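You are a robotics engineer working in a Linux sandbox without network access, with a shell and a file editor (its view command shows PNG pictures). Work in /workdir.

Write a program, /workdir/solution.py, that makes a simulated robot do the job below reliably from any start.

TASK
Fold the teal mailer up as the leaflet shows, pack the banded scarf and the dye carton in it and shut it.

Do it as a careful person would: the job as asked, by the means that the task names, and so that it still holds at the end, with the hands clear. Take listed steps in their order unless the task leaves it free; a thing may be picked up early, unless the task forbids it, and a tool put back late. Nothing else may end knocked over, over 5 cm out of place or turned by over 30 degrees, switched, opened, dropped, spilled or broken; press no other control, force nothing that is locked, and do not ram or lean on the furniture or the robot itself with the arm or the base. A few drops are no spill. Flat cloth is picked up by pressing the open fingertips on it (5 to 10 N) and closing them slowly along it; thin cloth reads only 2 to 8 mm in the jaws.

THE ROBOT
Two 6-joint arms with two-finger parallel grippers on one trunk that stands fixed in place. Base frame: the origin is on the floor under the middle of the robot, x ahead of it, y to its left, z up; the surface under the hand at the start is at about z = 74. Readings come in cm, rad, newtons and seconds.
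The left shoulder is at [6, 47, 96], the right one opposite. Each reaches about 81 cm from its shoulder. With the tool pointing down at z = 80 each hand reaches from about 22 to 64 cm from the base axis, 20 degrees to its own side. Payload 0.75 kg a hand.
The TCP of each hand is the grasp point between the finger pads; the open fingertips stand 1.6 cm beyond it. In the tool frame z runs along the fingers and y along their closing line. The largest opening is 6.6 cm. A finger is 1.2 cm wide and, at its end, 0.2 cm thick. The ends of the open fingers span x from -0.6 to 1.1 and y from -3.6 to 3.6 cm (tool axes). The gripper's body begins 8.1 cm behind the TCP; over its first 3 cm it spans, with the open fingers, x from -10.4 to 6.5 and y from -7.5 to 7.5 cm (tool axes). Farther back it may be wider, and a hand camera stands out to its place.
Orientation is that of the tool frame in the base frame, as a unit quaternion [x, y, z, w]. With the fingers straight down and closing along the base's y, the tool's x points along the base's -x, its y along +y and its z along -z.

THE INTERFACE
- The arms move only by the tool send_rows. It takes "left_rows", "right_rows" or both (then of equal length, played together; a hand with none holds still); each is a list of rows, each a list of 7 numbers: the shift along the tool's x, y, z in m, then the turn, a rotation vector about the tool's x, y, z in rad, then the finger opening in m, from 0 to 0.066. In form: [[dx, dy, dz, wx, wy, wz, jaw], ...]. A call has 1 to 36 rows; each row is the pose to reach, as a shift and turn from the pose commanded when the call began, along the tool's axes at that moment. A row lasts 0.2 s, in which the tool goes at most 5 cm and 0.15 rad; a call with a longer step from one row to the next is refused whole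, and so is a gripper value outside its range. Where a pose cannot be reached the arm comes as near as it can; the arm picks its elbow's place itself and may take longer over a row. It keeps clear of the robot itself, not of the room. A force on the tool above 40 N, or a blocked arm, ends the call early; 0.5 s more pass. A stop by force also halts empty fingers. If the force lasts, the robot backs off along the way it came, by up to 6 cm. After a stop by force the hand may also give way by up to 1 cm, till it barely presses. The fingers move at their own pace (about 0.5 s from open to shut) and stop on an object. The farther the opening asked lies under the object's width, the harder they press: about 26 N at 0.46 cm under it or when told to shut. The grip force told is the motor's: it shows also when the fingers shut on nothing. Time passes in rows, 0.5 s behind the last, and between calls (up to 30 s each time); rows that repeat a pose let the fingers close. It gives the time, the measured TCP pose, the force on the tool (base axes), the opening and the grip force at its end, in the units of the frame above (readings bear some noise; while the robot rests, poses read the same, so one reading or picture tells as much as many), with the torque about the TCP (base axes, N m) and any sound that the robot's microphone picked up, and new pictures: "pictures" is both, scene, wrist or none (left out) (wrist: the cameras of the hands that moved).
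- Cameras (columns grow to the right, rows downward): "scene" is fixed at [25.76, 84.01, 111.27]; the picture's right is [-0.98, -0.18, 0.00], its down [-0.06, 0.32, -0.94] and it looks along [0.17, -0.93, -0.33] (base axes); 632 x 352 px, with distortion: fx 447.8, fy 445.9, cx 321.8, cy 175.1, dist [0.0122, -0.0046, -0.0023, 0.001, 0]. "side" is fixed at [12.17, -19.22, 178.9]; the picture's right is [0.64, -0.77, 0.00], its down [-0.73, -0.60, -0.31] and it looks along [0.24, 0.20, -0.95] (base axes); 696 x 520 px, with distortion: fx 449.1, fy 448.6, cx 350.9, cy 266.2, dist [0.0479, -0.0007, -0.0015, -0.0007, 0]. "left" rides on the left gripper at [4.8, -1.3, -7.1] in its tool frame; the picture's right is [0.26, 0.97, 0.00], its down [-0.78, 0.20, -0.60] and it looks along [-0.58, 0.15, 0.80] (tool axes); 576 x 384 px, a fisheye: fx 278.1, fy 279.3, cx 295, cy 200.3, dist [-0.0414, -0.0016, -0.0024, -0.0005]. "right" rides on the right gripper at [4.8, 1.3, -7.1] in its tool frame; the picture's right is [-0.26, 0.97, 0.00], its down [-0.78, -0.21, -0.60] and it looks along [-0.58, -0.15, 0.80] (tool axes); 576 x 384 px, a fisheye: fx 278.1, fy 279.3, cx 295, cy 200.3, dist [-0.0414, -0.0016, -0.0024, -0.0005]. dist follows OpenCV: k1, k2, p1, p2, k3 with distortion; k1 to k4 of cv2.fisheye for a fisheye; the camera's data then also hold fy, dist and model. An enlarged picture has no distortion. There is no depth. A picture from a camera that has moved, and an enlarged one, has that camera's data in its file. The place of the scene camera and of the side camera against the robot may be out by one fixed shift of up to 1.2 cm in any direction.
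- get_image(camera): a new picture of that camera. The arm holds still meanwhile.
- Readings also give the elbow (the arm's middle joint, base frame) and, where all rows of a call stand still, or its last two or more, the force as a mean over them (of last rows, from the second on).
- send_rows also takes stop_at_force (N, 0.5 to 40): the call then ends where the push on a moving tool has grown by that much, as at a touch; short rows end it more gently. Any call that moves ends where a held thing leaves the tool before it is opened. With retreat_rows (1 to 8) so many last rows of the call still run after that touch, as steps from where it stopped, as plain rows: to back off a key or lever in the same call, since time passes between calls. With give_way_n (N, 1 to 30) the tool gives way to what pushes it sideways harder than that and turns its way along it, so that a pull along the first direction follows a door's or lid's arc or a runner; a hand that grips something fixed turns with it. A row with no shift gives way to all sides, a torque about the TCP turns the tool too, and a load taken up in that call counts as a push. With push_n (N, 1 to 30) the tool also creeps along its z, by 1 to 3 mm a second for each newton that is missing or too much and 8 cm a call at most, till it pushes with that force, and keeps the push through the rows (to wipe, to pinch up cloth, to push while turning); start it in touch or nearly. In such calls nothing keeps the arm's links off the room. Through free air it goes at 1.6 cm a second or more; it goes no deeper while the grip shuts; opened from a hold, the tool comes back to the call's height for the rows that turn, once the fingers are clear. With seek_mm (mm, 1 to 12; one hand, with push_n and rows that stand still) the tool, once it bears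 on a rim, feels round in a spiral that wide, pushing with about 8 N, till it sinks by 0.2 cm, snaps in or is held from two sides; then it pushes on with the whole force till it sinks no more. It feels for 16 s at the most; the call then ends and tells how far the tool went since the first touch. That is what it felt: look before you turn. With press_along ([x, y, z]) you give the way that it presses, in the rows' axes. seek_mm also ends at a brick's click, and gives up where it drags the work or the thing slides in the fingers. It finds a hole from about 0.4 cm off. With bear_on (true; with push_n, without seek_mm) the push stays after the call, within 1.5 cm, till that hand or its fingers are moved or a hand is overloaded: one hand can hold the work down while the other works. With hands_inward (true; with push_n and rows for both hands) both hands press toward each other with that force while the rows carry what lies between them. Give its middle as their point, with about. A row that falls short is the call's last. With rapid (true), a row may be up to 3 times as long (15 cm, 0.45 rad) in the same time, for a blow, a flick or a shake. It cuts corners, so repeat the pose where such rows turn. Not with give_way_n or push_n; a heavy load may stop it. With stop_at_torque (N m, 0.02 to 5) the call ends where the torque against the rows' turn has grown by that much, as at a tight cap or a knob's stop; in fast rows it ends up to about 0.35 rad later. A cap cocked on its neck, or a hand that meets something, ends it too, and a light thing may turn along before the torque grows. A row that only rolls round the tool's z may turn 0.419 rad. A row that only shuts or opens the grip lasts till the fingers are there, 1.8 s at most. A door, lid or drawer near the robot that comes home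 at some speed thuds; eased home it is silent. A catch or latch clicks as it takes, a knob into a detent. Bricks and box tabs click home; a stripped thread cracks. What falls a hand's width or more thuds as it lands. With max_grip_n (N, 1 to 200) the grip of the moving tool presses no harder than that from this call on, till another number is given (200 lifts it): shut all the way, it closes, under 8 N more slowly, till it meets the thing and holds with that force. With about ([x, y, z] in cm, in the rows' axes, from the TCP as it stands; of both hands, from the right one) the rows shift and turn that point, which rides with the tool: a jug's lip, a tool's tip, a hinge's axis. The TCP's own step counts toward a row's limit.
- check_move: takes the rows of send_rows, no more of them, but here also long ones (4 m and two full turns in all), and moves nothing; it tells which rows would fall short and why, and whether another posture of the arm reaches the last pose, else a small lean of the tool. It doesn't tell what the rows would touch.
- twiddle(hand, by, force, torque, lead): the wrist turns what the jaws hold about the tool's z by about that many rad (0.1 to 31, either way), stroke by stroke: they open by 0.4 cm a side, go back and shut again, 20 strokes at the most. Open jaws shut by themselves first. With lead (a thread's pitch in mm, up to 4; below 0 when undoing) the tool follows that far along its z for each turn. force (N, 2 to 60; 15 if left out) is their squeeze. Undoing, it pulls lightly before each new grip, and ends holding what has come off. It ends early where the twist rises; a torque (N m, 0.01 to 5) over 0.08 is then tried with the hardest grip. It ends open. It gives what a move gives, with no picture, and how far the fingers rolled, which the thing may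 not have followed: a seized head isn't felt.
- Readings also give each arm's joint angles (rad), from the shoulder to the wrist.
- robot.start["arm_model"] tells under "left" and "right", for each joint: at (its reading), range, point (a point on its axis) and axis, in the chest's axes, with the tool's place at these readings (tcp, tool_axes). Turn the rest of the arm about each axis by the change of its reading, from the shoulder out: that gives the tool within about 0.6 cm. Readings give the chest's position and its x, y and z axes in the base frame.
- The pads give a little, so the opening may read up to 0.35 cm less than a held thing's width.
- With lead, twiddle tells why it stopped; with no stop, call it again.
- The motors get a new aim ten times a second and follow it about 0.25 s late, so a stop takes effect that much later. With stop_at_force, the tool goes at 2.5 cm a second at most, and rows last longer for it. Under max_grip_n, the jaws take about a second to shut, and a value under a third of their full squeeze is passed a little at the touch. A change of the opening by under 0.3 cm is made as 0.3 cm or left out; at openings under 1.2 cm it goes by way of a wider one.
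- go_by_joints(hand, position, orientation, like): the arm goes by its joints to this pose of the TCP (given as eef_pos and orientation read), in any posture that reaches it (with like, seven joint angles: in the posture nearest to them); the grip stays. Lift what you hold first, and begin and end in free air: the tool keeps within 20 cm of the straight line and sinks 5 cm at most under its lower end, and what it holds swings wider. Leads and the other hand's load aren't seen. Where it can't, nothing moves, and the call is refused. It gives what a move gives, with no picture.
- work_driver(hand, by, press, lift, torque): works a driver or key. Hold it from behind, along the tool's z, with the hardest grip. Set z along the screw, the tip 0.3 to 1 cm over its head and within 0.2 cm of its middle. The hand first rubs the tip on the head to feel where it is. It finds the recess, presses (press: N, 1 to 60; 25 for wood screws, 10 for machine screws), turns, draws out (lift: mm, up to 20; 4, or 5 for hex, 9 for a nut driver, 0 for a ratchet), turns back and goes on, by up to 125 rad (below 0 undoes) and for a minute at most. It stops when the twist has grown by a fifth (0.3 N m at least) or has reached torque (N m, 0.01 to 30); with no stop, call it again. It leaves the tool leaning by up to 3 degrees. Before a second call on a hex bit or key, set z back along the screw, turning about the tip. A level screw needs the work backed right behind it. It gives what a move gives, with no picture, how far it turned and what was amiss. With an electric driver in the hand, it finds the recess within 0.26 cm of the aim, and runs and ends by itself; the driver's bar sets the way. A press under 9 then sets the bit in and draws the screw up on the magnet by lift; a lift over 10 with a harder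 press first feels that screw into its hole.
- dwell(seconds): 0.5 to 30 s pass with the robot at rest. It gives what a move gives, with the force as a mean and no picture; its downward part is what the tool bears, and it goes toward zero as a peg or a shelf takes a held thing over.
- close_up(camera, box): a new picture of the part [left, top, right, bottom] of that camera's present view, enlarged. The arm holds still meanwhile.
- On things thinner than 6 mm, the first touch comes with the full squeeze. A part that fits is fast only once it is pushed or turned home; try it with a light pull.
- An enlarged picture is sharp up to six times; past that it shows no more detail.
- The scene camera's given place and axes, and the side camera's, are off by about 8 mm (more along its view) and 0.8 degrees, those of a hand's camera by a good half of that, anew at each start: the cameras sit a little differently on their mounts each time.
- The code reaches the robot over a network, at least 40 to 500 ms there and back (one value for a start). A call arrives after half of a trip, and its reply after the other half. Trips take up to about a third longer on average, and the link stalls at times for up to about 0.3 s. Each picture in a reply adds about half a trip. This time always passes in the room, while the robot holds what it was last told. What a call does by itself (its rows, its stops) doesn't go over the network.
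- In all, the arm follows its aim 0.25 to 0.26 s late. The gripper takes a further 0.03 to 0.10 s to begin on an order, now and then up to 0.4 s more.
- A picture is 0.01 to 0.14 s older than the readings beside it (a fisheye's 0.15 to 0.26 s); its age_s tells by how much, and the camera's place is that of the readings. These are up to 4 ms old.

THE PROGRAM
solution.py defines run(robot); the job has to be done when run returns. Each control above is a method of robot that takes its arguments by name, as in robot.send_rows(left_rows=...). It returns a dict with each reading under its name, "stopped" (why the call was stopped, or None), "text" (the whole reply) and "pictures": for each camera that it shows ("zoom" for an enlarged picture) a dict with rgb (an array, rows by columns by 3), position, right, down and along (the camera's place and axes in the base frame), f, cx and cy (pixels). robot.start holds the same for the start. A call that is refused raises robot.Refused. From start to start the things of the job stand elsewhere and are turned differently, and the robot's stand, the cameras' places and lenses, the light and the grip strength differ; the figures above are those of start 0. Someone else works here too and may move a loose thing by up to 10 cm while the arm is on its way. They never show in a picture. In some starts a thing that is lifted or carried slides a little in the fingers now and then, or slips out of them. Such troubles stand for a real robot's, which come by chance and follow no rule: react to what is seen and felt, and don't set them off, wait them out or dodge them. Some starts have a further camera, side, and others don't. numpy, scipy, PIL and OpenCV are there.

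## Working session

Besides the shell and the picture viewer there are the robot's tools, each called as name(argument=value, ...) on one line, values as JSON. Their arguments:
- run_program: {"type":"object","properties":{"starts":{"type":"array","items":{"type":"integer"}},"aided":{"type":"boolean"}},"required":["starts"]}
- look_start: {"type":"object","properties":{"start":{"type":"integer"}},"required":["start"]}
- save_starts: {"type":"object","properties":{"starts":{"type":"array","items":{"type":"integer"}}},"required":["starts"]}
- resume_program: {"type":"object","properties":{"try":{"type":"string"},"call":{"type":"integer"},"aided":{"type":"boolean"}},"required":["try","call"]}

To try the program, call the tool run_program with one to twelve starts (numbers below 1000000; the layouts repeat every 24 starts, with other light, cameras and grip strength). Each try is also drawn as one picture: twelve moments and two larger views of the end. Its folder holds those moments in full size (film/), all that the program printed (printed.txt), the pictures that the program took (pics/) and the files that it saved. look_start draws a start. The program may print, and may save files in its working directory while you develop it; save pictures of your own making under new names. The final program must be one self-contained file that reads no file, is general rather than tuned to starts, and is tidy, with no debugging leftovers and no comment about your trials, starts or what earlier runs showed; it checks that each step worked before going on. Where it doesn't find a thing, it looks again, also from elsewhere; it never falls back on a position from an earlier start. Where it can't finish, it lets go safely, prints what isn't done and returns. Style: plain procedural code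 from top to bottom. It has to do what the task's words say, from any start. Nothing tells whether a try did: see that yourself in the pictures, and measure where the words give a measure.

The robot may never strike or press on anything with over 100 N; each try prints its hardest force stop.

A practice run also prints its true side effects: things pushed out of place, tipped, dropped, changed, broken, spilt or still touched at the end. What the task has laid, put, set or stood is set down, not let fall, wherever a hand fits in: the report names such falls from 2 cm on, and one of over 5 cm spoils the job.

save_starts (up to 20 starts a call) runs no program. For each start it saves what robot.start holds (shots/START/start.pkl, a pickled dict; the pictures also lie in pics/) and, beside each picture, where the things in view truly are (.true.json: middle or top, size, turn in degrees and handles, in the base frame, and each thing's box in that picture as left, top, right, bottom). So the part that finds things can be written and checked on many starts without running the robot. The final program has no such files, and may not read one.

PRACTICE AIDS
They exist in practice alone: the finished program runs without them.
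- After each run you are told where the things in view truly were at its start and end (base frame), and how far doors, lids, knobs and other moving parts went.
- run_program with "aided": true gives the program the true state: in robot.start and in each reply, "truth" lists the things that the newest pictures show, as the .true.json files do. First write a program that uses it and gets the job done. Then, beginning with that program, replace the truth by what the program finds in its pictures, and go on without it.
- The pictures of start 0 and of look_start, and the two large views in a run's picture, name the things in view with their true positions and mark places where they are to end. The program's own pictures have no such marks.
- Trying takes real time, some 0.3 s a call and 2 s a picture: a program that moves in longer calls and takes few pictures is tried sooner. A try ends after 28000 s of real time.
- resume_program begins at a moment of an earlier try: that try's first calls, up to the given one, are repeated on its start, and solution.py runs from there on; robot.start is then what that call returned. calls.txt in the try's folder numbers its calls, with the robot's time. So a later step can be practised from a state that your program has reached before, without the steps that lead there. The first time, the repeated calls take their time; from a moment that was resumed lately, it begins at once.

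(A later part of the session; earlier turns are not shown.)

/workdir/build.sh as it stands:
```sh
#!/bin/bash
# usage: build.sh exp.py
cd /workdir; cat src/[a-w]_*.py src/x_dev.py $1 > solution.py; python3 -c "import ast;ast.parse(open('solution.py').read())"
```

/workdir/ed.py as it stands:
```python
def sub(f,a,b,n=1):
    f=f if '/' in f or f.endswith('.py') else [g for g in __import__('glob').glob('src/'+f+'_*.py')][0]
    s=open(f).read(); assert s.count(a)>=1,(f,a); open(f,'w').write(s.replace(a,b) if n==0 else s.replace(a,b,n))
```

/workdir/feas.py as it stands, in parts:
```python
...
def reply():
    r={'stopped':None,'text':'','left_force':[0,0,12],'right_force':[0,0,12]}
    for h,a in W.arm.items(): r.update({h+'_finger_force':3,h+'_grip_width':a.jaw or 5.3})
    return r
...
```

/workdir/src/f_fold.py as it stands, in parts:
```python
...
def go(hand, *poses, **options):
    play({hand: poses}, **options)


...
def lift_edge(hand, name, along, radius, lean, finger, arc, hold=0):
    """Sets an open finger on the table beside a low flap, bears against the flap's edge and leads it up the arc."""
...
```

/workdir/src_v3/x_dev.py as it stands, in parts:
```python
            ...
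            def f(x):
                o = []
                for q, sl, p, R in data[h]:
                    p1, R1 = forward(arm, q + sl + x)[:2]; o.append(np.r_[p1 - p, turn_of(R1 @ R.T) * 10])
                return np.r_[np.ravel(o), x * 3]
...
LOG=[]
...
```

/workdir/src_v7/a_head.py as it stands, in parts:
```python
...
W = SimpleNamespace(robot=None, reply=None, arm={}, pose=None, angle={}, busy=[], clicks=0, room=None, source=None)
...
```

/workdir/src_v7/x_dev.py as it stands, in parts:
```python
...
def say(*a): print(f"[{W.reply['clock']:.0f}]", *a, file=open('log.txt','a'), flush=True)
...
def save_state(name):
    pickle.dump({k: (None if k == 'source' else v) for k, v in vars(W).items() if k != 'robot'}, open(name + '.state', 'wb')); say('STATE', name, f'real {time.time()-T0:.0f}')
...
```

View /workdir/pics/ends.png

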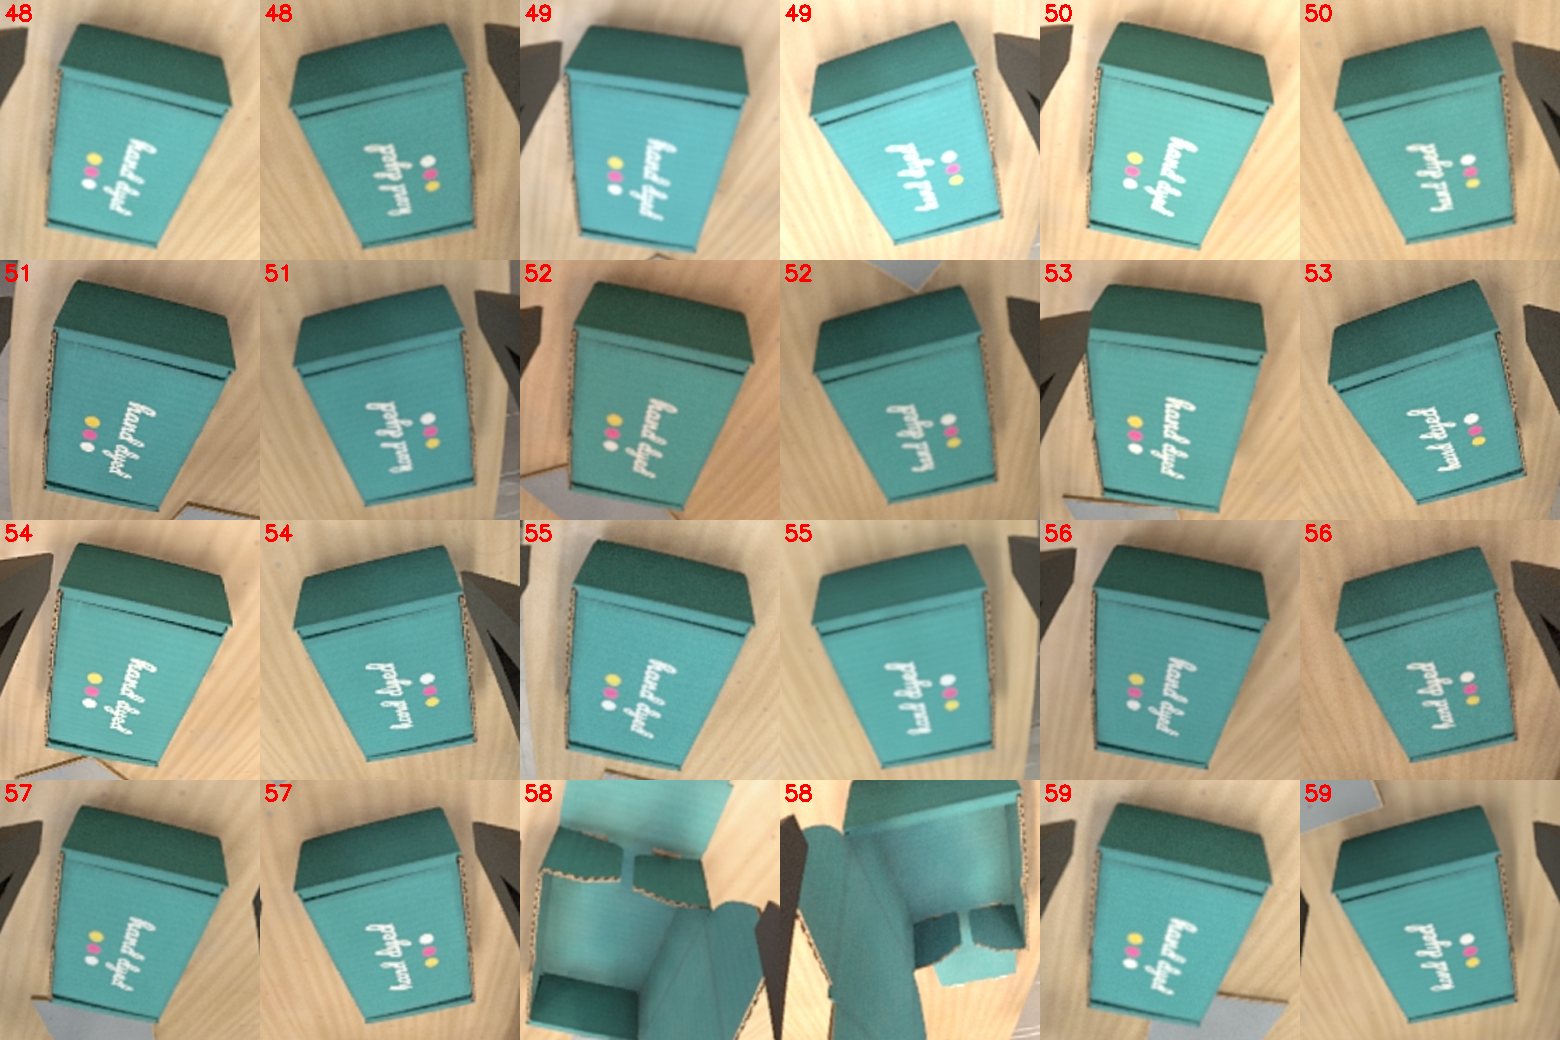

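```bash
cd /workdir; cat > /tmp/e.py <<'EOF'
from ed import sub
sub('f','def lift_edge(hand, name, along, radius, lean, finger, arc, hold=0):','def lift_edge(hand, name, along, radius, lean, finger, arc):')
sub('f','go(hand, *map(deeper, arc), speed=0.5, hold=hold)','go(hand, *map(deeper, arc), speed=0.5, hold=8)')
sub('f','lift_edge("left", name, y, 5.17, lean, 1, arc, 8)','lift_edge("left", name, y, 5.17, lean, 1, arc)')
sub('w','except (Stuck, Blocked, robot.Refused) as trouble:','except (Stuck, Blocked, robot.Refused, ValueError) as trouble:')
EOF
PYTHONPATH=. python3 /tmp/e.py
cat > exp/e57.py <<'EOF'
def _saving(f):
    def step(*a):
        f(*a); save_state(f.__name__)
    return step
get_ready, raise_walls, fold_ears, fold_sides, pack_goods, shut_box = map(_saving, (get_ready, raise_walls, fold_ears, fold_sides, pack_goods, shut_box))
_run = run
def run(robot):
    try: _run(robot); print('clock', W.reply['clock'])
    except Exception as e: print('ERR', repr(e)[:100]); say('ERR', traceback.format_exc())
    finally: pickle.dump(LOOKS, open('looks.pkl', 'wb')); pickle.dump(LOG, open('log.pkl', 'wb'))
EOF
./build.sh exp/e57.py; ls pics | head -80 | tr '\n' ' '; cat smoke.py | head -40
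python3 - <<'EOF'
import cv2
im=cv2.imread('/workdir/runs/079_start57/film/00_0s.png'); print(im.shape)
cv2.imwrite('/workdir/pics/leaf.png',cv2.resize(im[30:260,0:250],None,fx=4,fy=4,interpolation=cv2.INTER_CUBIC))
EOF
```

```text
a.png all_scene.png all_side.png an1.png blank_all.png ends.png grip.png leaf_all.png rect0.png t.png t1.png things.png things2.png """offline smoke test of the late stages: fake robot, saved pictures"""
import types,pickle,numpy as np,os,ld,sys
from scipy.spatial.transform import Rotation
S=types.ModuleType('S'); exec(compile(open('solution.py').read(),'solution.py','exec'),S.__dict__); W=S.W
LL=pickle.load(open('runs/072_start7/looks.pkl','rb'))
vars(W).update(pickle.load(open('runs/072_start7/fold_sides.state','rb'))); R0=dict(W.reply); N=[0]
class Fake:
    def rep(s):
        r=dict(R0,stopped=None,text='',pictures={}); N[0]+=1; r['clock']=N[0]
        for h,a in W.arm.items():
            q=S.inverse(a,*a.goal,a.q+a.offset)[0]-a.offset; r[h+'_joint angles']=np.insert(q,2,0).tolist(); r[h+'_grip_width']=a.jaw or 5.2
        if N[0]==FAIL: r['stopped']='stopped in row 1 (right hand): force'
        return r
    def send_rows(s,**k):
        for key in('left_rows','right_rows'): assert len(k.get(key,[0]))<=36
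        return s.rep()
    def go_by_joints(s,**k): return s.rep()
    dwell=go_by_joints
W.robot=Fake(); FAIL=int(sys.argv[1])
import traceback
def pictures(*hands):
    w=[f.name for f in traceback.extract_stack()]
    i=0 if 'survey' in w else 34 if 'take_thing' in w or 'put_thing' in w else 35
    c=ld.cams(LL[i]); return c[:2] if i==0 else c[-len(hands):]
S.pictures=pictures
os.makedirs('/tmp/dry',exist_ok=True); os.chdir('/tmp/dry'); open('log.txt','w')
S.pack(S.SCARF,0.3); print(open('log.txt').read()); print(N)
(400, 640, 3)
```

View /workdir/pics/leaf.png

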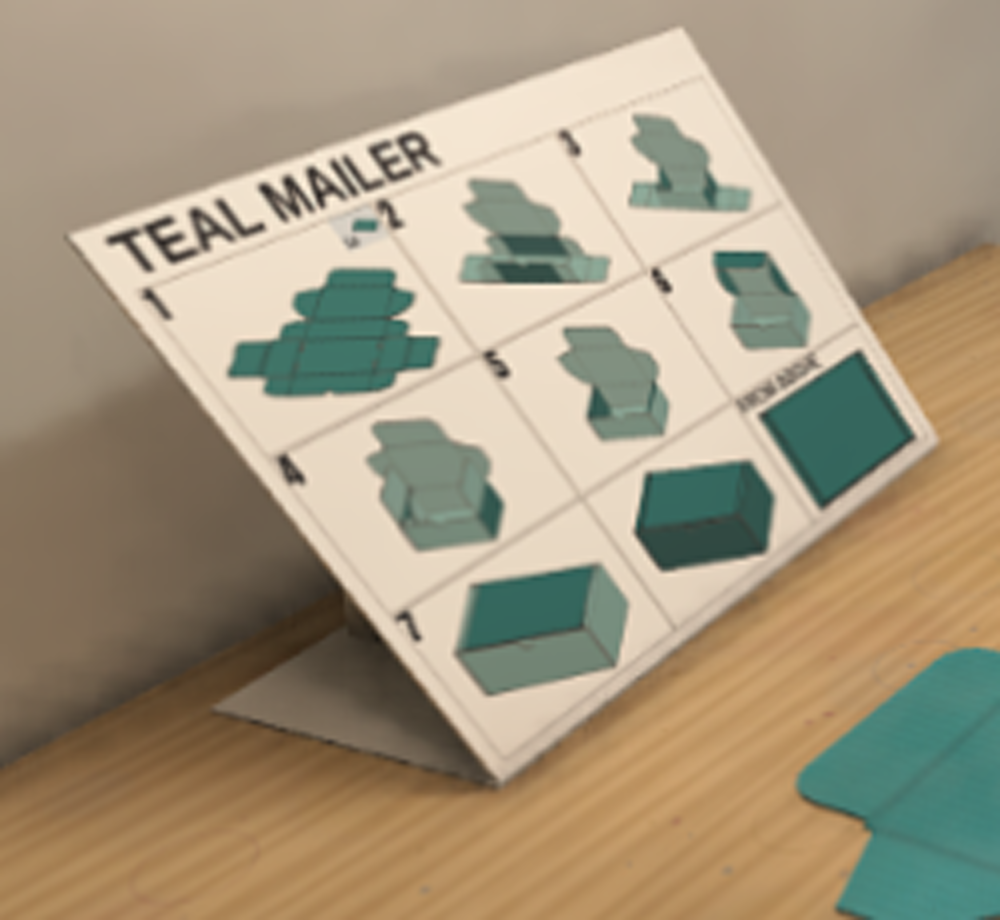

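run_program(starts=[60,61,62,63,64,65,66,67,68,69,70,71])

```text
start 60: the program ran to its end; ended at 1283 s after 466 calls; force stops 0; side effects: none; picture: runs/082_start60/film.png
truly, at the start (base frame, cm): teal mailer middle [30.5, -0.7, 74.1], turned -66.0 degrees; banded scarf middle [39.9, -28.7, 75.8], turned 24.0 degrees; teal mailer inside top [30.9, -0.5, 74.3], turned -66.0 degrees; dye carton middle [43.3, -38.1, 75.8], turned 15.0 degrees; goods board middle [41.6, -33.4, 74.4], turned 20.0 degrees; teal mailer front wall middle [22.5, -4.2, 74.1], turned to 0.0 degrees (shut 90.0, open 0.0); teal mailer back wall middle [38.6, 2.9, 74.1], turned to -0.0 degrees (shut 90.0, open 0.0); teal mailer left outer wall middle [25.5, 10.8, 74.1], turned to -0.0 degrees (shut 90.0, open 0.0); teal mailer left front ear middle [18.0, 6.4, 74.1], turned to -0.0 degrees (shut 90.0, open 0.0); teal mailer left back ear middle [33.8, 13.3, 74.1], turned to 0.0 degrees (shut 90.0, open 0.0); teal mailer left wall top middle [24.1, 14.0, 74.1], turned to 0.0 degrees (shut 90.0, open 0.0); teal mailer right outer wall middle [35.6, -12.1, 74.1], turned to -0.0 degrees (shut 90.0, open 0.0); teal mailer right inner wall middle [38.4, -18.4, 74.1], turned to 0.0 degrees (shut 90.0, open 0.0); teal mailer right front ear middle [27.2, -14.7, 74.1], turned to -0.0 degrees (shut 90.0, open 0.0); teal mailer right back ear middle [43.1, -7.7, 74.1], turned to 0.0 degrees (shut 90.0, open 0.0); teal mailer left inner wall middle [22.7, 17.1, 74.1], turned to 0.0 degrees (shut 90.0, open 0.0)
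truly, at the end (base frame, cm): teal mailer middle [35.0, 5.8, 74.1], turned -89.0 degrees; banded scarf middle [34.6, 5.6, 75.2], turned -90.0 degrees; teal mailer inside top [35.4, 5.8, 74.3], turned -89.0 degrees; dye carton middle [34.3, 5.4, 77.1], turned -88.0 degrees; teal mailer left wall top middle [34.9, 14.8, 80.4], turned to 93.9 degrees (shut 90.0, open 0.0); teal mailer right wall top middle [35.2, -3.2, 80.4], turned to 93.5 degrees (shut 90.0, open 0.0); teal mailer left outer wall middle [34.9, 15.2, 77.3], turned to 89.6 degrees (shut 90.0, open 0.0); teal mailer left lid wing middle [35.0, 14.0, 77.9], turned to 89.2 degrees (shut 90.0, open 0.0); teal mailer right outer wall middle [35.2, -3.6, 77.3], turned to 89.6 degrees (shut 90.0, open 0.0); teal mailer right lid wing middle [35.3, -2.4, 77.9], turned to 89.1 degrees (shut 90.0, open 0.0); teal mailer left inner wall middle [34.9, 14.4, 77.3], turned to 85.4 degrees (shut 90.0, open 0.0); teal mailer left front ear middle [31.7, 14.8, 77.2], turned to 89.5 degrees (shut 90.0, open 0.0); teal mailer right inner wall middle [35.2, -2.8, 77.3], turned to 85.8 degrees (shut 90.0, open 0.0); teal mailer right front ear middle [32.0, -3.2, 77.2], turned to 90.0 degrees (shut 90.0, open 0.0); teal mailer left back ear middle [38.0, 14.9, 77.1], turned to 89.5 degrees (shut 90.0, open 0.0); teal mailer right back ear middle [38.3, -3.1, 77.1], turned to 90.0 degrees (shut 90.0, open 0.0)
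truly, parts that move: teal mailer front wall turns from 90 (shut) to 0 (open) degrees: 0 at the start, 0 to 143.8 on the way, 89.3 at the end; teal mailer back wall turns from 90 (shut) to 0 (open) degrees: -0 at the start, -0.1 to 100.6 on the way, 90.9 at the end; teal mailer left outer wall turns from 90 (shut) to 0 (open) degrees: -0 at the start, -0.1 to 90.5 on the way, 89.6 at the end; teal mailer left front ear turns from 90 (shut) to 0 (open) degrees: -0 at the start, -16.9 to 169.8 on the way, 89.5 at the end; teal mailer left back ear turns from 90 (shut) to 0 (open) degrees: 0 at the start, -26.4 to 162.6 on the way, 89.5 at the end; teal mailer left wall top turns from 90 (shut) to 0 (open) degrees: 0 at the start, -0.8 to 99 on the way, 93.9 at the end; teal mailer right outer wall turns from 90 (shut) to 0 (open) degrees: -0 at the start, -0.1 to 90.7 on the way, 89.6 at the end; teal mailer right inner wall turns from 90 (shut) to 0 (open) degrees: 0 at the start, 0 to 109.3 on the way, 85.8 at the end
The mailer is folded, packed and shut.
clock 1283.2

start 61: the program ran to its end; ended at 1373 s after 482 calls; force stops 0; side effects: none; picture: runs/082_start61/film.png
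truly, at the start (base frame, cm): teal mailer middle [29.3, 1.9, 74.1], turned -73.0 degrees; banded scarf middle [35.2, -39.4, 75.8], turned -157.0 degrees; teal mailer inside top [29.6, 2.0, 74.3], turned -73.0 degrees; dye carton middle [31.9, -29.9, 75.8], turned -166.0 degrees; teal mailer back wall middle [37.7, 4.4, 74.1], turned to -0.0 degrees (shut 90.0, open 0.0); teal mailer front wall middle [20.9, -0.6, 74.1], turned to 0.0 degrees (shut 90.0, open 0.0); teal mailer left outer wall middle [25.7, 13.9, 74.1], turned to -0.0 degrees (shut 90.0, open 0.0); teal mailer left back ear middle [34.3, 15.4, 74.1], turned to 0.0 degrees (shut 90.0, open 0.0); teal mailer left front ear middle [17.7, 10.4, 74.1], turned to -0.0 degrees (shut 90.0, open 0.0); teal mailer right outer wall middle [32.8, -10.1, 74.1], turned to -0.0 degrees (shut 90.0, open 0.0); goods board middle [33.6, -34.6, 74.4], turned -161.0 degrees; teal mailer left wall top middle [24.7, 17.2, 74.1], turned to 0.0 degrees (shut 90.0, open 0.0); teal mailer right back ear middle [40.9, -6.6, 74.1], turned to 0.0 degrees (shut 90.0, open 0.0); teal mailer right front ear middle [24.3, -11.6, 74.1], turned to -0.0 degrees (shut 90.0, open 0.0); teal mailer right wall top middle [33.8, -13.4, 74.1], turned to 0.0 degrees (shut 90.0, open 0.0); teal mailer lid middle [46.0, 6.9, 74.1], turned to -0.0 degrees (shut 90.0, open 0.0)
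truly, at the end (base frame, cm): teal mailer middle [35.6, 5.6, 74.1], turned -87.0 degrees; banded scarf middle [35.2, 5.6, 75.2], turned 93.0 degrees; teal mailer inside top [36.0, 5.6, 74.3], turned -87.0 degrees; dye carton middle [35.1, 5.3, 77.1], turned 93.0 degrees; teal mailer left wall top middle [35.2, 14.6, 80.4], turned to 93.9 degrees (shut 90.0, open 0.0); teal mailer right wall top middle [36.1, -3.4, 80.4], turned to 92.9 degrees (shut 90.0, open 0.0); teal mailer left outer wall middle [35.2, 15.0, 77.3], turned to 89.6 degrees (shut 90.0, open 0.0); teal mailer left lid wing middle [35.3, 13.9, 77.9], turned to 89.0 degrees (shut 90.0, open 0.0); teal mailer left inner wall middle [35.2, 14.3, 77.3], turned to 85.4 degrees (shut 90.0, open 0.0); teal mailer left front ear middle [32.0, 14.5, 77.2], turned to 89.5 degrees (shut 90.0, open 0.0); teal mailer right outer wall middle [36.1, -3.7, 77.3], turned to 89.6 degrees (shut 90.0, open 0.0); teal mailer right lid wing middle [36.1, -2.6, 77.9], turned to 89.8 degrees (shut 90.0, open 0.0); teal mailer left back ear middle [38.3, 14.8, 77.1], turned to 89.5 degrees (shut 90.0, open 0.0); teal mailer right inner wall middle [36.1, -3.0, 77.3], turned to 86.4 degrees (shut 90.0, open 0.0); teal mailer right front ear middle [32.9, -3.5, 77.2], turned to 90.0 degrees (shut 90.0, open 0.0); teal mailer right back ear middle [39.2, -3.2, 77.1], turned to 89.9 degrees (shut 90.0, open 0.0)
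truly, parts that move: teal mailer back wall turns from 90 (shut) to 0 (open) degrees: -0 at the start, -0 to 137.4 on the way, 90.7 at the end; teal mailer front wall turns from 90 (shut) to 0 (open) degrees: 0 at the start, 0 to 145.1 on the way, 89.2 at the end; teal mailer left outer wall turns from 90 (shut) to 0 (open) degrees: -0 at the start, -0 to 90.4 on the way, 89.6 at the end; teal mailer left back ear turns from 90 (shut) to 0 (open) degrees: 0 at the start, -46.8 to 167.1 on the way, 89.5 at the end; teal mailer left front ear turns from 90 (shut) to 0 (open) degrees: -0 at the start, -19.8 to 165.6 on the way, 89.5 at the end; teal mailer right outer wall turns from 90 (shut) to 0 (open) degrees: -0 at the start, -0.1 to 90.6 on the way, 89.6 at the end; teal mailer left wall top turns from 90 (shut) to 0 (open) degrees: 0 at the start, -0.7 to 99.1 on the way, 93.9 at the end; teal mailer right back ear turns from 90 (shut) to 0 (open) degrees: 0 at the start, -46.8 to 168.7 on the way, 89.9 at the end
The mailer is folded, packed and shut.
clock 1372.7

start 62: the program ran to its end; ended at 1328 s after 461 calls; force stops 2, the hardest at 40 N; side effects: none; picture: runs/082_start62/film.png
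truly, at the start (base frame, cm): teal mailer middle [30.9, 7.3, 74.1], turned -75.0 degrees; banded scarf middle [37.9, -35.6, 75.8], turned 159.0 degrees; teal mailer inside top [31.3, 7.4, 74.3], turned -75.0 degrees; dye carton middle [42.1, -26.5, 75.8], turned 150.0 degrees; goods board middle [40.0, -31.1, 74.4], turned 155.0 degrees; teal mailer back wall middle [39.4, 9.6, 74.1], turned to -0.0 degrees (shut 90.0, open 0.0); teal mailer right back ear middle [42.3, -1.5, 74.1], turned to 0.0 degrees (shut 90.0, open 0.0); teal mailer right outer wall middle [34.2, -4.8, 74.1], turned to -0.0 degrees (shut 90.0, open 0.0); teal mailer front wall middle [22.4, 5.0, 74.1], turned to 0.0 degrees (shut 90.0, open 0.0); teal mailer right wall top middle [35.1, -8.1, 74.1], turned to 0.0 degrees (shut 90.0, open 0.0); teal mailer lid middle [47.7, 11.9, 74.1], turned to -0.0 degrees (shut 90.0, open 0.0); teal mailer right front ear middle [25.6, -6.1, 74.1], turned to -0.0 degrees (shut 90.0, open 0.0); teal mailer left back ear middle [36.2, 20.7, 74.1], turned to 0.0 degrees (shut 90.0, open 0.0); teal mailer right lid wing middle [50.5, 1.8, 74.1], turned to 0.0 degrees (shut 90.0, open 0.0); teal mailer right inner wall middle [36.1, -11.4, 74.1], turned to 0.0 degrees (shut 90.0, open 0.0); teal mailer left outer wall middle [27.5, 19.3, 74.1], turned to -0.0 degrees (shut 90.0, open 0.0)
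truly, at the end (base frame, cm): teal mailer middle [38.2, 7.5, 74.1], turned -84.0 degrees; banded scarf middle [37.8, 7.3, 75.2], turned 94.0 degrees; dye carton middle [37.6, 7.2, 77.1], turned 94.0 degrees; teal mailer left wall top middle [37.3, 16.4, 80.4], turned to 93.1 degrees (shut 90.0, open 0.0); teal mailer right wall top middle [39.1, -1.5, 80.4], turned to 93.5 degrees (shut 90.0, open 0.0); teal mailer left outer wall middle [37.3, 16.8, 77.3], turned to 89.6 degrees (shut 90.0, open 0.0); teal mailer left lid wing middle [37.5, 15.7, 77.9], turned to 89.2 degrees (shut 90.0, open 0.0); teal mailer right outer wall middle [39.2, -1.8, 77.3], turned to 89.6 degrees (shut 90.0, open 0.0); teal mailer right lid wing middle [39.2, -0.6, 77.9], turned to 90.8 degrees (shut 90.0, open 0.0); teal mailer left inner wall middle [37.4, 16.1, 77.3], turned to 86.3 degrees (shut 90.0, open 0.0); teal mailer left front ear middle [34.2, 16.1, 77.2], turned to 89.5 degrees (shut 90.0, open 0.0); teal mailer right inner wall middle [39.1, -1.1, 77.3], turned to 85.8 degrees (shut 90.0, open 0.0); teal mailer right front ear middle [36.0, -1.8, 77.2], turned to 90.0 degrees (shut 90.0, open 0.0); teal mailer left back ear middle [40.4, 16.8, 77.1], turned to 89.5 degrees (shut 90.0, open 0.0); teal mailer right back ear middle [42.2, -1.2, 77.1], turned to 90.0 degrees (shut 90.0, open 0.0); teal mailer lid middle [38.3, 7.5, 80.2], turned to 91.5 degrees (shut 90.0, open 0.0)
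truly, parts that move: teal mailer back wall turns from 90 (shut) to 0 (open) degrees: -0 at the start, -0 to 99.9 on the way, 90.9 at the end; teal mailer right back ear turns from 90 (shut) to 0 (open) degrees: 0 at the start, -51.4 to 166.6 on the way, 90 at the end; teal mailer right outer wall turns from 90 (shut) to 0 (open) degrees: -0 at the start, -0.1 to 90.6 on the way, 89.6 at the end; teal mailer front wall turns from 90 (shut) to 0 (open) degrees: 0 at the start, 0 to 146.8 on the way, 89.4 at the end; teal mailer right wall top turns from 90 (shut) to 0 (open) degrees: 0 at the start, -0.8 to 98.9 on the way, 93.5 at the end; teal mailer lid turns from 90 (shut) to 0 (open) degrees: -0 at the start, -6.7 to 91.5 on the way, 91.5 at the end; teal mailer right front ear turns from 90 (shut) to 0 (open) degrees: -0 at the start, -24.1 to 164.3 on the way, 90 at the end; teal mailer left back ear turns from 90 (shut) to 0 (open) degrees: 0 at the start, -51.4 to 167.7 on the way, 89.5 at the end
The mailer is folded, packed and shut.
clock 1327.8

start 63: the program ran to its end; ended at 1275 s after 456 calls; force stops 0; side effects: none; picture: runs/082_start63/film.png
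truly, at the start (base frame, cm): teal mailer middle [38.7, 0.9, 74.1], turned -42.0 degrees; banded scarf middle [48.2, -27.9, 75.8], turned -53.0 degrees; teal mailer inside top [38.9, 1.2, 74.3], turned -42.0 degrees; dye carton middle [39.8, -33.4, 75.8], turned -62.0 degrees; teal mailer front wall middle [32.8, -5.7, 74.1], turned to 0.0 degrees (shut 90.0, open 0.0); teal mailer left outer wall middle [29.4, 9.2, 74.1], turned to -0.0 degrees (shut 90.0, open 0.0); teal mailer back wall middle [44.6, 7.4, 74.1], turned to -0.0 degrees (shut 90.0, open 0.0); teal mailer left front ear middle [24.3, 2.1, 74.1], turned to -0.0 degrees (shut 90.0, open 0.0); teal mailer left back ear middle [35.9, 15.0, 74.1], turned to 0.0 degrees (shut 90.0, open 0.0); teal mailer left wall top middle [26.8, 11.6, 74.1], turned to 0.0 degrees (shut 90.0, open 0.0); teal mailer left inner wall middle [24.2, 13.8, 74.1], turned to 0.0 degrees (shut 90.0, open 0.0); teal mailer right outer wall middle [48.0, -7.5, 74.1], turned to -0.0 degrees (shut 90.0, open 0.0); teal mailer right front ear middle [41.4, -13.3, 74.1], turned to -0.0 degrees (shut 90.0, open 0.0); teal mailer right back ear middle [53.0, -0.4, 74.1], turned to 0.0 degrees (shut 90.0, open 0.0); teal mailer lid middle [50.3, 13.8, 74.1], turned to -0.0 degrees (shut 90.0, open 0.0); teal mailer right wall top middle [50.6, -9.8, 74.1], turned to 0.0 degrees (shut 90.0, open 0.0)
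truly, at the end (base frame, cm): teal mailer middle [37.8, 6.4, 74.1], turned -86.0 degrees; banded scarf middle [37.3, 6.3, 75.2], turned -88.0 degrees; teal mailer inside top [38.2, 6.5, 74.3], turned -86.0 degrees; dye carton middle [37.0, 5.9, 77.1], turned -87.0 degrees; teal mailer left wall top middle [37.2, 15.4, 80.4], turned to 93.4 degrees (shut 90.0, open 0.0); teal mailer right wall top middle [38.3, -2.6, 80.4], turned to 94.0 degrees (shut 90.0, open 0.0); teal mailer left outer wall middle [37.2, 15.8, 77.3], turned to 89.6 degrees (shut 90.0, open 0.0); teal mailer left lid wing middle [37.4, 14.7, 77.9], turned to 89.0 degrees (shut 90.0, open 0.0); teal mailer right outer wall middle [38.4, -2.9, 77.3], turned to 89.6 degrees (shut 90.0, open 0.0); teal mailer right lid wing middle [38.4, -1.7, 77.9], turned to 90.8 degrees (shut 90.0, open 0.0); teal mailer left inner wall middle [37.2, 15.1, 77.3], turned to 85.9 degrees (shut 90.0, open 0.0); teal mailer left front ear middle [34.0, 15.2, 77.2], turned to 89.5 degrees (shut 90.0, open 0.0); teal mailer right inner wall middle [38.3, -2.2, 77.3], turned to 85.3 degrees (shut 90.0, open 0.0); teal mailer right front ear middle [35.2, -2.7, 77.2], turned to 90.0 degrees (shut 90.0, open 0.0); teal mailer left back ear middle [40.3, 15.6, 77.1], turned to 89.5 degrees (shut 90.0, open 0.0); teal mailer right back ear middle [41.4, -2.3, 77.1], turned to 90.1 degrees (shut 90.0, open 0.0)
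truly, parts that move: teal mailer front wall turns from 90 (shut) to 0 (open) degrees: 0 at the start, 0 to 144.7 on the way, 89.4 at the end; teal mailer left outer wall turns from 90 (shut) to 0 (open) degrees: -0 at the start, -0.1 to 90.4 on the way, 89.6 at the end; teal mailer back wall turns from 90 (shut) to 0 (open) degrees: -0 at the start, -0.1 to 97.7 on the way, 90.9 at the end; teal mailer left front ear turns from 90 (shut) to 0 (open) degrees: -0 at the start, -19 to 167 on the way, 89.5 at the end; teal mailer left back ear turns from 90 (shut) to 0 (open) degrees: 0 at the start, -37.5 to 166 on the way, 89.5 at the end; teal mailer left wall top turns from 90 (shut) to 0 (open) degrees: 0 at the start, -0.7 to 99.2 on the way, 93.4 at the end; teal mailer left inner wall turns from 90 (shut) to 0 (open) degrees: 0 at the start, 0 to 109.8 on the way, 85.9 at the end; teal mailer right outer wall turns from 90 (shut) to 0 (open) degrees: -0 at the start, -0.1 to 90.5 on the way, 89.6 at the end
The mailer is folded, packed and shut.
clock 1274.5

start 64: the program ran to its end; ended at 609 s after 212 calls; force stops 0; side effects: none; picture: runs/082_start64/film.png
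truly, at the start (base frame, cm): teal mailer middle [36.2, 19.1, 74.1], turned -80.0 degrees; banded scarf middle [39.1, -20.8, 75.8], turned 149.0 degrees; teal mailer inside top [36.6, 19.2, 74.3], turned -80.0 degrees; dye carton middle [44.8, -12.7, 75.8], turned 140.0 degrees; goods board middle [41.9, -16.7, 74.4], turned 145.0 degrees; teal mailer right inner wall middle [39.5, 0.0, 74.1], turned to 0.0 degrees (shut 90.0, open 0.0); teal mailer front wall middle [27.6, 17.6, 74.1], turned to 0.0 degrees (shut 90.0, open 0.0); teal mailer back wall middle [44.9, 20.6, 74.1], turned to -0.0 degrees (shut 90.0, open 0.0); teal mailer left outer wall middle [34.1, 31.4, 74.1], turned to -0.0 degrees (shut 90.0, open 0.0); teal mailer right wall top middle [38.9, 3.4, 74.1], turned to 0.0 degrees (shut 90.0, open 0.0); teal mailer left front ear middle [25.7, 29.0, 74.1], turned to -0.0 degrees (shut 90.0, open 0.0); teal mailer left back ear middle [42.8, 31.9, 74.1], turned to 0.0 degrees (shut 90.0, open 0.0); teal mailer left wall top middle [33.5, 34.9, 74.1], turned to 0.0 degrees (shut 90.0, open 0.0); teal mailer right outer wall middle [38.3, 6.8, 74.1], turned to -0.0 degrees (shut 90.0, open 0.0); teal mailer right front ear middle [29.6, 6.3, 74.1], turned to -0.0 degrees (shut 90.0, open 0.0); teal mailer right back ear middle [46.7, 9.3, 74.1], turned to 0.0 degrees (shut 90.0, open 0.0)
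truly, at the end (base frame, cm): teal mailer middle [36.6, 21.0, 74.2], turned -85.0 degrees; banded scarf middle [39.1, -20.8, 75.8], turned 149.0 degrees; teal mailer inside top [37.0, 21.1, 74.4], turned -85.0 degrees; dye carton middle [44.8, -12.7, 75.8], turned 140.0 degrees; teal mailer left lid wing middle [42.8, 32.1, 86.0], turned to -0.1 degrees (shut 90.0, open 0.0); teal mailer right lid wing middle [44.8, 11.2, 85.9], turned to 0.0 degrees (shut 90.0, open 0.0); teal mailer tuck flap middle [44.8, 21.7, 94.1], turned to -0.0 degrees (shut 90.0, open 0.0); teal mailer lid middle [43.8, 21.6, 85.9], turned to -0.1 degrees (shut 90.0, open 0.0); teal mailer right front ear middle [31.4, 9.0, 77.1], turned to -8.4 degrees (shut 90.0, open 0.0); teal mailer left front ear middle [29.5, 31.9, 77.2], turned to -2.3 degrees (shut 90.0, open 0.0); teal mailer right back ear middle [44.7, 10.4, 77.0], turned to -22.9 degrees (shut 90.0, open 0.0); teal mailer left inner wall middle [34.8, 40.4, 74.4], turned to 0.5 degrees (shut 90.0, open 0.0); teal mailer right inner wall middle [38.5, 1.7, 74.2], turned to 0.4 degrees (shut 90.0, open 0.0); teal mailer right wall top middle [38.1, 5.1, 74.2], turned to -0.4 degrees (shut 90.0, open 0.0); teal mailer left wall top middle [35.1, 36.9, 74.3], turned to 0.6 degrees (shut 90.0, open 0.0); teal mailer left back ear middle [44.2, 31.2, 76.9], turned to -80.3 degrees (shut 90.0, open 0.0)
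truly, parts that move: teal mailer right inner wall turns from 90 (shut) to 0 (open) degrees: 0 at the start, 0 to 0.9 on the way, 0.4 at the end; teal mailer front wall turns from 90 (shut) to 0 (open) degrees: 0 at the start, 0 to 146 on the way, 83.6 at the end; teal mailer back wall turns from 90 (shut) to 0 (open) degrees: -0 at the start, -0 to 140 on the way, 82.5 at the end; teal mailer left outer wall turns from 90 (shut) to 0 (open) degrees: -0 at the start, -0.2 to 0.2 on the way, -0.1 at the end; teal mailer right wall top turns from 90 (shut) to 0 (open) degrees: 0 at the start, -0.6 to 0 on the way, -0.4 at the end; teal mailer left front ear turns from 90 (shut) to 0 (open) degrees: -0 at the start, -22.2 to 35 on the way, -2.3 at the end; teal mailer left back ear turns from 90 (shut) to 0 (open) degrees: 0 at the start, -140 to 29.4 on the way, -80.3 at the end; teal mailer left wall top turns from 90 (shut) to 0 (open) degrees: 0 at the start, -0.1 to 1.1 on the way, 0.6 at the end
Stopped: the left back ear panel does not stay folded. Not done: folding the ears in, rolling the side walls in, packing the scarf and the carton, shutting the lid.
clock 609.0

start 65: the program ran to its end; ended at 1521 s after 534 calls; force stops 0; side effects: none; picture: runs/082_start65/film.png
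truly, at the start (base frame, cm): teal mailer middle [39.4, 9.3, 74.1], turned -61.0 degrees; banded scarf middle [52.4, -25.7, 75.8], turned 3.0 degrees; teal mailer inside top [39.8, 9.5, 74.3], turned -61.0 degrees; dye carton middle [52.2, -35.7, 75.8], turned -6.0 degrees; teal mailer front wall middle [31.7, 5.1, 74.1], turned to 0.0 degrees (shut 90.0, open 0.0); teal mailer left front ear middle [26.3, 15.2, 74.1], turned to -0.0 degrees (shut 90.0, open 0.0); teal mailer left outer wall middle [33.4, 20.2, 74.1], turned to -0.0 degrees (shut 90.0, open 0.0); teal mailer left wall top middle [31.8, 23.3, 74.1], turned to 0.0 degrees (shut 90.0, open 0.0); teal mailer back wall middle [47.2, 13.5, 74.1], turned to -0.0 degrees (shut 90.0, open 0.0); teal mailer left back ear middle [41.5, 23.5, 74.1], turned to 0.0 degrees (shut 90.0, open 0.0); teal mailer left inner wall middle [30.1, 26.3, 74.1], turned to 0.0 degrees (shut 90.0, open 0.0); teal mailer right front ear middle [37.4, -5.0, 74.1], turned to -0.0 degrees (shut 90.0, open 0.0); teal mailer right outer wall middle [45.4, -1.7, 74.1], turned to -0.0 degrees (shut 90.0, open 0.0); teal mailer right back ear middle [52.6, 3.3, 74.1], turned to 0.0 degrees (shut 90.0, open 0.0); teal mailer right wall top middle [47.1, -4.8, 74.1], turned to 0.0 degrees (shut 90.0, open 0.0); teal mailer lid middle [54.7, 17.6, 74.1], turned to -0.0 degrees (shut 90.0, open 0.0)
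truly, at the end (base frame, cm): teal mailer middle [35.4, 6.2, 74.1], turned -83.0 degrees; banded scarf middle [35.1, 6.3, 75.2], turned 97.0 degrees; dye carton middle [35.0, 5.7, 77.1], turned -82.0 degrees; teal mailer left wall top middle [34.3, 15.1, 80.4], turned to 93.7 degrees (shut 90.0, open 0.0); teal mailer right wall top middle [36.5, -2.8, 80.4], turned to 94.4 degrees (shut 90.0, open 0.0); teal mailer left outer wall middle [34.3, 15.4, 77.3], turned to 89.6 degrees (shut 90.0, open 0.0); teal mailer left lid wing middle [34.5, 14.3, 77.9], turned to 90.4 degrees (shut 90.0, open 0.0); teal mailer right outer wall middle [36.6, -3.1, 77.3], turned to 89.6 degrees (shut 90.0, open 0.0); teal mailer right lid wing middle [36.5, -1.9, 77.9], turned to 91.0 degrees (shut 90.0, open 0.0); teal mailer left inner wall middle [34.4, 14.7, 77.3], turned to 85.6 degrees (shut 90.0, open 0.0); teal mailer left front ear middle [31.2, 14.7, 77.2], turned to 89.6 degrees (shut 90.0, open 0.0); teal mailer right front ear middle [33.4, -3.2, 77.2], turned to 89.8 degrees (shut 90.0, open 0.0); teal mailer right inner wall middle [36.5, -2.4, 77.3], turned to 85.0 degrees (shut 90.0, open 0.0); teal mailer left back ear middle [37.4, 15.5, 77.1], turned to 89.6 degrees (shut 90.0, open 0.0); teal mailer right back ear middle [39.6, -2.4, 77.1], turned to 89.8 degrees (shut 90.0, open 0.0); teal mailer lid middle [35.5, 6.2, 80.2], turned to 91.5 degrees (shut 90.0, open 0.0)
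truly, parts that move: teal mailer front wall turns from 90 (shut) to 0 (open) degrees: 0 at the start, 0 to 146.1 on the way, 89.4 at the end; teal mailer left front ear turns from 90 (shut) to 0 (open) degrees: -0 at the start, -22.3 to 167.2 on the way, 89.6 at the end; teal mailer left outer wall turns from 90 (shut) to 0 (open) degrees: -0 at the start, -0 to 90.5 on the way, 89.6 at the end; teal mailer left wall top turns from 90 (shut) to 0 (open) degrees: 0 at the start, -0.6 to 99.2 on the way, 93.7 at the end; teal mailer back wall turns from 90 (shut) to 0 (open) degrees: -0 at the start, -0 to 100 on the way, 90.9 at the end; teal mailer left back ear turns from 90 (shut) to 0 (open) degrees: 0 at the start, -33.4 to 165.9 on the way, 89.6 at the end; teal mailer left inner wall turns from 90 (shut) to 0 (open) degrees: 0 at the start, 0 to 110.5 on the way, 85.6 at the end; teal mailer right front ear turns from 90 (shut) to 0 (open) degrees: -0 at the start, -22.1 to 162.5 on the way, 89.8 at the end
The mailer is folded, packed and shut.
clock 1520.6

start 66: the program ran to its end; ended at 1285 s after 472 calls; force stops 0; side effects: none; picture: runs/082_start66/film.png
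truly, at the start (base frame, cm): teal mailer middle [34.1, 5.5, 74.1], turned -66.0 degrees; banded scarf middle [41.8, -39.6, 75.8], turned -99.0 degrees; teal mailer inside top [34.5, 5.7, 74.3], turned -66.0 degrees; dye carton middle [32.1, -37.4, 75.8], turned -108.0 degrees; goods board middle [36.9, -38.5, 74.4], turned -103.0 degrees; teal mailer front wall middle [26.1, 2.0, 74.1], turned to 0.0 degrees (shut 90.0, open 0.0); teal mailer back wall middle [42.2, 9.0, 74.1], turned to -0.0 degrees (shut 90.0, open 0.0); teal mailer right outer wall middle [39.1, -6.0, 74.1], turned to -0.0 degrees (shut 90.0, open 0.0); teal mailer right front ear middle [30.8, -8.5, 74.1], turned to -0.0 degrees (shut 90.0, open 0.0); teal mailer right back ear middle [46.6, -1.6, 74.1], turned to 0.0 degrees (shut 90.0, open 0.0); teal mailer right wall top middle [40.5, -9.2, 74.1], turned to 0.0 degrees (shut 90.0, open 0.0); teal mailer left outer wall middle [29.1, 17.0, 74.1], turned to -0.0 degrees (shut 90.0, open 0.0); teal mailer right inner wall middle [41.9, -12.3, 74.1], turned to 0.0 degrees (shut 90.0, open 0.0); teal mailer left front ear middle [21.6, 12.6, 74.1], turned to -0.0 degrees (shut 90.0, open 0.0); teal mailer left back ear middle [37.4, 19.5, 74.1], turned to 0.0 degrees (shut 90.0, open 0.0); teal mailer lid middle [50.1, 12.5, 74.1], turned to -0.0 degrees (shut 90.0, open 0.0)
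truly, at the end (base frame, cm): teal mailer middle [36.2, 5.5, 74.1], turned -88.0 degrees; banded scarf middle [35.8, 5.6, 75.2], turned 91.0 degrees; dye carton middle [35.5, 5.1, 77.1], turned 91.0 degrees; teal mailer left wall top middle [35.9, 14.5, 80.4], turned to 93.2 degrees (shut 90.0, open 0.0); teal mailer right wall top middle [36.5, -3.5, 80.4], turned to 93.2 degrees (shut 90.0, open 0.0); teal mailer left outer wall middle [35.9, 14.9, 77.3], turned to 89.6 degrees (shut 90.0, open 0.0); teal mailer left lid wing middle [36.0, 13.7, 77.9], turned to 89.0 degrees (shut 90.0, open 0.0); teal mailer right outer wall middle [36.5, -3.8, 77.3], turned to 89.6 degrees (shut 90.0, open 0.0); teal mailer right lid wing middle [36.6, -2.7, 77.9], turned to 89.7 degrees (shut 90.0, open 0.0); teal mailer left inner wall middle [35.9, 14.1, 77.3], turned to 86.1 degrees (shut 90.0, open 0.0); teal mailer left front ear middle [32.7, 14.4, 77.2], turned to 89.6 degrees (shut 90.0, open 0.0); teal mailer right inner wall middle [36.5, -3.1, 77.3], turned to 86.1 degrees (shut 90.0, open 0.0); teal mailer right front ear middle [33.3, -3.6, 77.2], turned to 90.0 degrees (shut 90.0, open 0.0); teal mailer right back ear middle [39.6, -3.4, 77.1], turned to 90.1 degrees (shut 90.0, open 0.0); teal mailer lid middle [36.2, 5.5, 80.2], turned to 91.5 degrees (shut 90.0, open 0.0); teal mailer front wall middle [30.5, 5.3, 77.3], turned to 89.4 degrees (shut 90.0, open 0.0)
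truly, parts that move: teal mailer front wall turns from 90 (shut) to 0 (open) degrees: 0 at the start, 0 to 144.4 on the way, 89.4 at the end; teal mailer back wall turns from 90 (shut) to 0 (open) degrees: -0 at the start, -0 to 100.5 on the way, 90.9 at the end; teal mailer right outer wall turns from 90 (shut) to 0 (open) degrees: -0 at the start, -0.1 to 91 on the way, 89.6 at the end; teal mailer right front ear turns from 90 (shut) to 0 (open) degrees: -0 at the start, -17.5 to 164.8 on the way, 90 at the end; teal mailer right back ear turns from 90 (shut) to 0 (open) degrees: 0 at the start, -27.8 to 169.4 on the way, 90.1 at the end; teal mailer right wall top turns from 90 (shut) to 0 (open) degrees: 0 at the start, -0.7 to 98.3 on the way, 93.2 at the end; teal mailer left outer wall turns from 90 (shut) to 0 (open) degrees: -0 at the start, -0.1 to 90.6 on the way, 89.6 at the end; teal mailer right inner wall turns from 90 (shut) to 0 (open) degrees: 0 at the start, 0 to 109.6 on the way, 86.1 at the end
The mailer is folded, packed and shut.
clock 1284.6

start 67: the program ran to its end; ended at 1427 s after 505 calls; force stops 0; side effects: none; picture: runs/082_start67/film.png
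truly, at the start (base frame, cm): teal mailer middle [37.2, 11.3, 74.1], turned -69.0 degrees; banded scarf middle [40.8, -25.7, 75.8], turned 113.0 degrees; teal mailer inside top [37.6, 11.4, 74.3], turned -69.0 degrees; dye carton middle [50.2, -22.4, 75.8], turned 104.0 degrees; teal mailer front wall middle [29.0, 8.2, 74.1], turned to 0.0 degrees (shut 90.0, open 0.0); teal mailer left front ear middle [25.1, 19.0, 74.1], turned to -0.0 degrees (shut 90.0, open 0.0); teal mailer right front ear middle [33.2, -2.5, 74.1], turned to -0.0 degrees (shut 90.0, open 0.0); teal mailer left outer wall middle [32.8, 23.0, 74.1], turned to -0.0 degrees (shut 90.0, open 0.0); teal mailer left wall top middle [31.6, 26.2, 74.1], turned to 0.0 degrees (shut 90.0, open 0.0); teal mailer right outer wall middle [41.6, -0.4, 74.1], turned to -0.0 degrees (shut 90.0, open 0.0); teal mailer right inner wall middle [44.1, -6.9, 74.1], turned to 0.0 degrees (shut 90.0, open 0.0); teal mailer right wall top middle [42.9, -3.7, 74.1], turned to 0.0 degrees (shut 90.0, open 0.0); teal mailer back wall middle [45.5, 14.4, 74.1], turned to -0.0 degrees (shut 90.0, open 0.0); teal mailer left inner wall middle [30.4, 29.4, 74.1], turned to 0.0 degrees (shut 90.0, open 0.0); teal mailer left back ear middle [41.3, 25.1, 74.1], turned to 0.0 degrees (shut 90.0, open 0.0); goods board middle [45.5, -24.0, 74.4], turned 109.0 degrees
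truly, at the end (base frame, cm): teal mailer middle [36.4, 6.6, 74.1], turned -90.0 degrees; banded scarf middle [35.9, 6.6, 75.2], turned 89.0 degrees; teal mailer inside top [36.8, 6.6, 74.3], turned -90.0 degrees; dye carton middle [35.6, 6.2, 77.1], turned 90.0 degrees; teal mailer left wall top middle [36.3, 15.6, 80.4], turned to 94.2 degrees (shut 90.0, open 0.0); teal mailer right wall top middle [36.4, -2.5, 80.4], turned to 92.9 degrees (shut 90.0, open 0.0); teal mailer left outer wall middle [36.3, 15.9, 77.3], turned to 89.6 degrees (shut 90.0, open 0.0); teal mailer left lid wing middle [36.5, 14.8, 77.9], turned to 89.1 degrees (shut 90.0, open 0.0); teal mailer left front ear middle [33.2, 15.6, 77.2], turned to 89.5 degrees (shut 90.0, open 0.0); teal mailer left inner wall middle [36.3, 15.2, 77.3], turned to 85.2 degrees (shut 90.0, open 0.0); teal mailer right outer wall middle [36.4, -2.8, 77.3], turned to 89.6 degrees (shut 90.0, open 0.0); teal mailer right lid wing middle [36.5, -1.7, 77.9], turned to 89.0 degrees (shut 90.0, open 0.0); teal mailer right inner wall middle [36.4, -2.1, 77.3], turned to 86.5 degrees (shut 90.0, open 0.0); teal mailer left back ear middle [39.4, 15.6, 77.1], turned to 89.5 degrees (shut 90.0, open 0.0); teal mailer right front ear middle [33.2, -2.4, 77.2], turned to 89.8 degrees (shut 90.0, open 0.0); teal mailer right back ear middle [39.5, -2.4, 77.1], turned to 89.8 degrees (shut 90.0, open 0.0)
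truly, parts that move: teal mailer front wall turns from 90 (shut) to 0 (open) degrees: 0 at the start, 0 to 143.1 on the way, 89.3 at the end; teal mailer left front ear turns from 90 (shut) to 0 (open) degrees: -0 at the start, -15 to 165.8 on the way, 89.5 at the end; teal mailer right front ear turns from 90 (shut) to 0 (open) degrees: -0 at the start, -13.9 to 164.4 on the way, 89.8 at the end; teal mailer left outer wall turns from 90 (shut) to 0 (open) degrees: -0 at the start, -0.6 to 90.5 on the way, 89.6 at the end; teal mailer left wall top turns from 90 (shut) to 0 (open) degrees: 0 at the start, -0.7 to 98.7 on the way, 94.2 at the end; teal mailer right outer wall turns from 90 (shut) to 0 (open) degrees: -0 at the start, -0.1 to 90.5 on the way, 89.6 at the end; teal mailer right inner wall turns from 90 (shut) to 0 (open) degrees: 0 at the start, 0 to 109 on the way, 86.5 at the end; teal mailer right wall top turns from 90 (shut) to 0 (open) degrees: 0 at the start, -0.7 to 99 on the way, 92.9 at the end
The mailer is folded, packed and shut.
clock 1427.2

start 68: the program ran to its end; ended at 1571 s after 502 calls; force stops 0; side effects: none; picture: runs/082_start68/film.png
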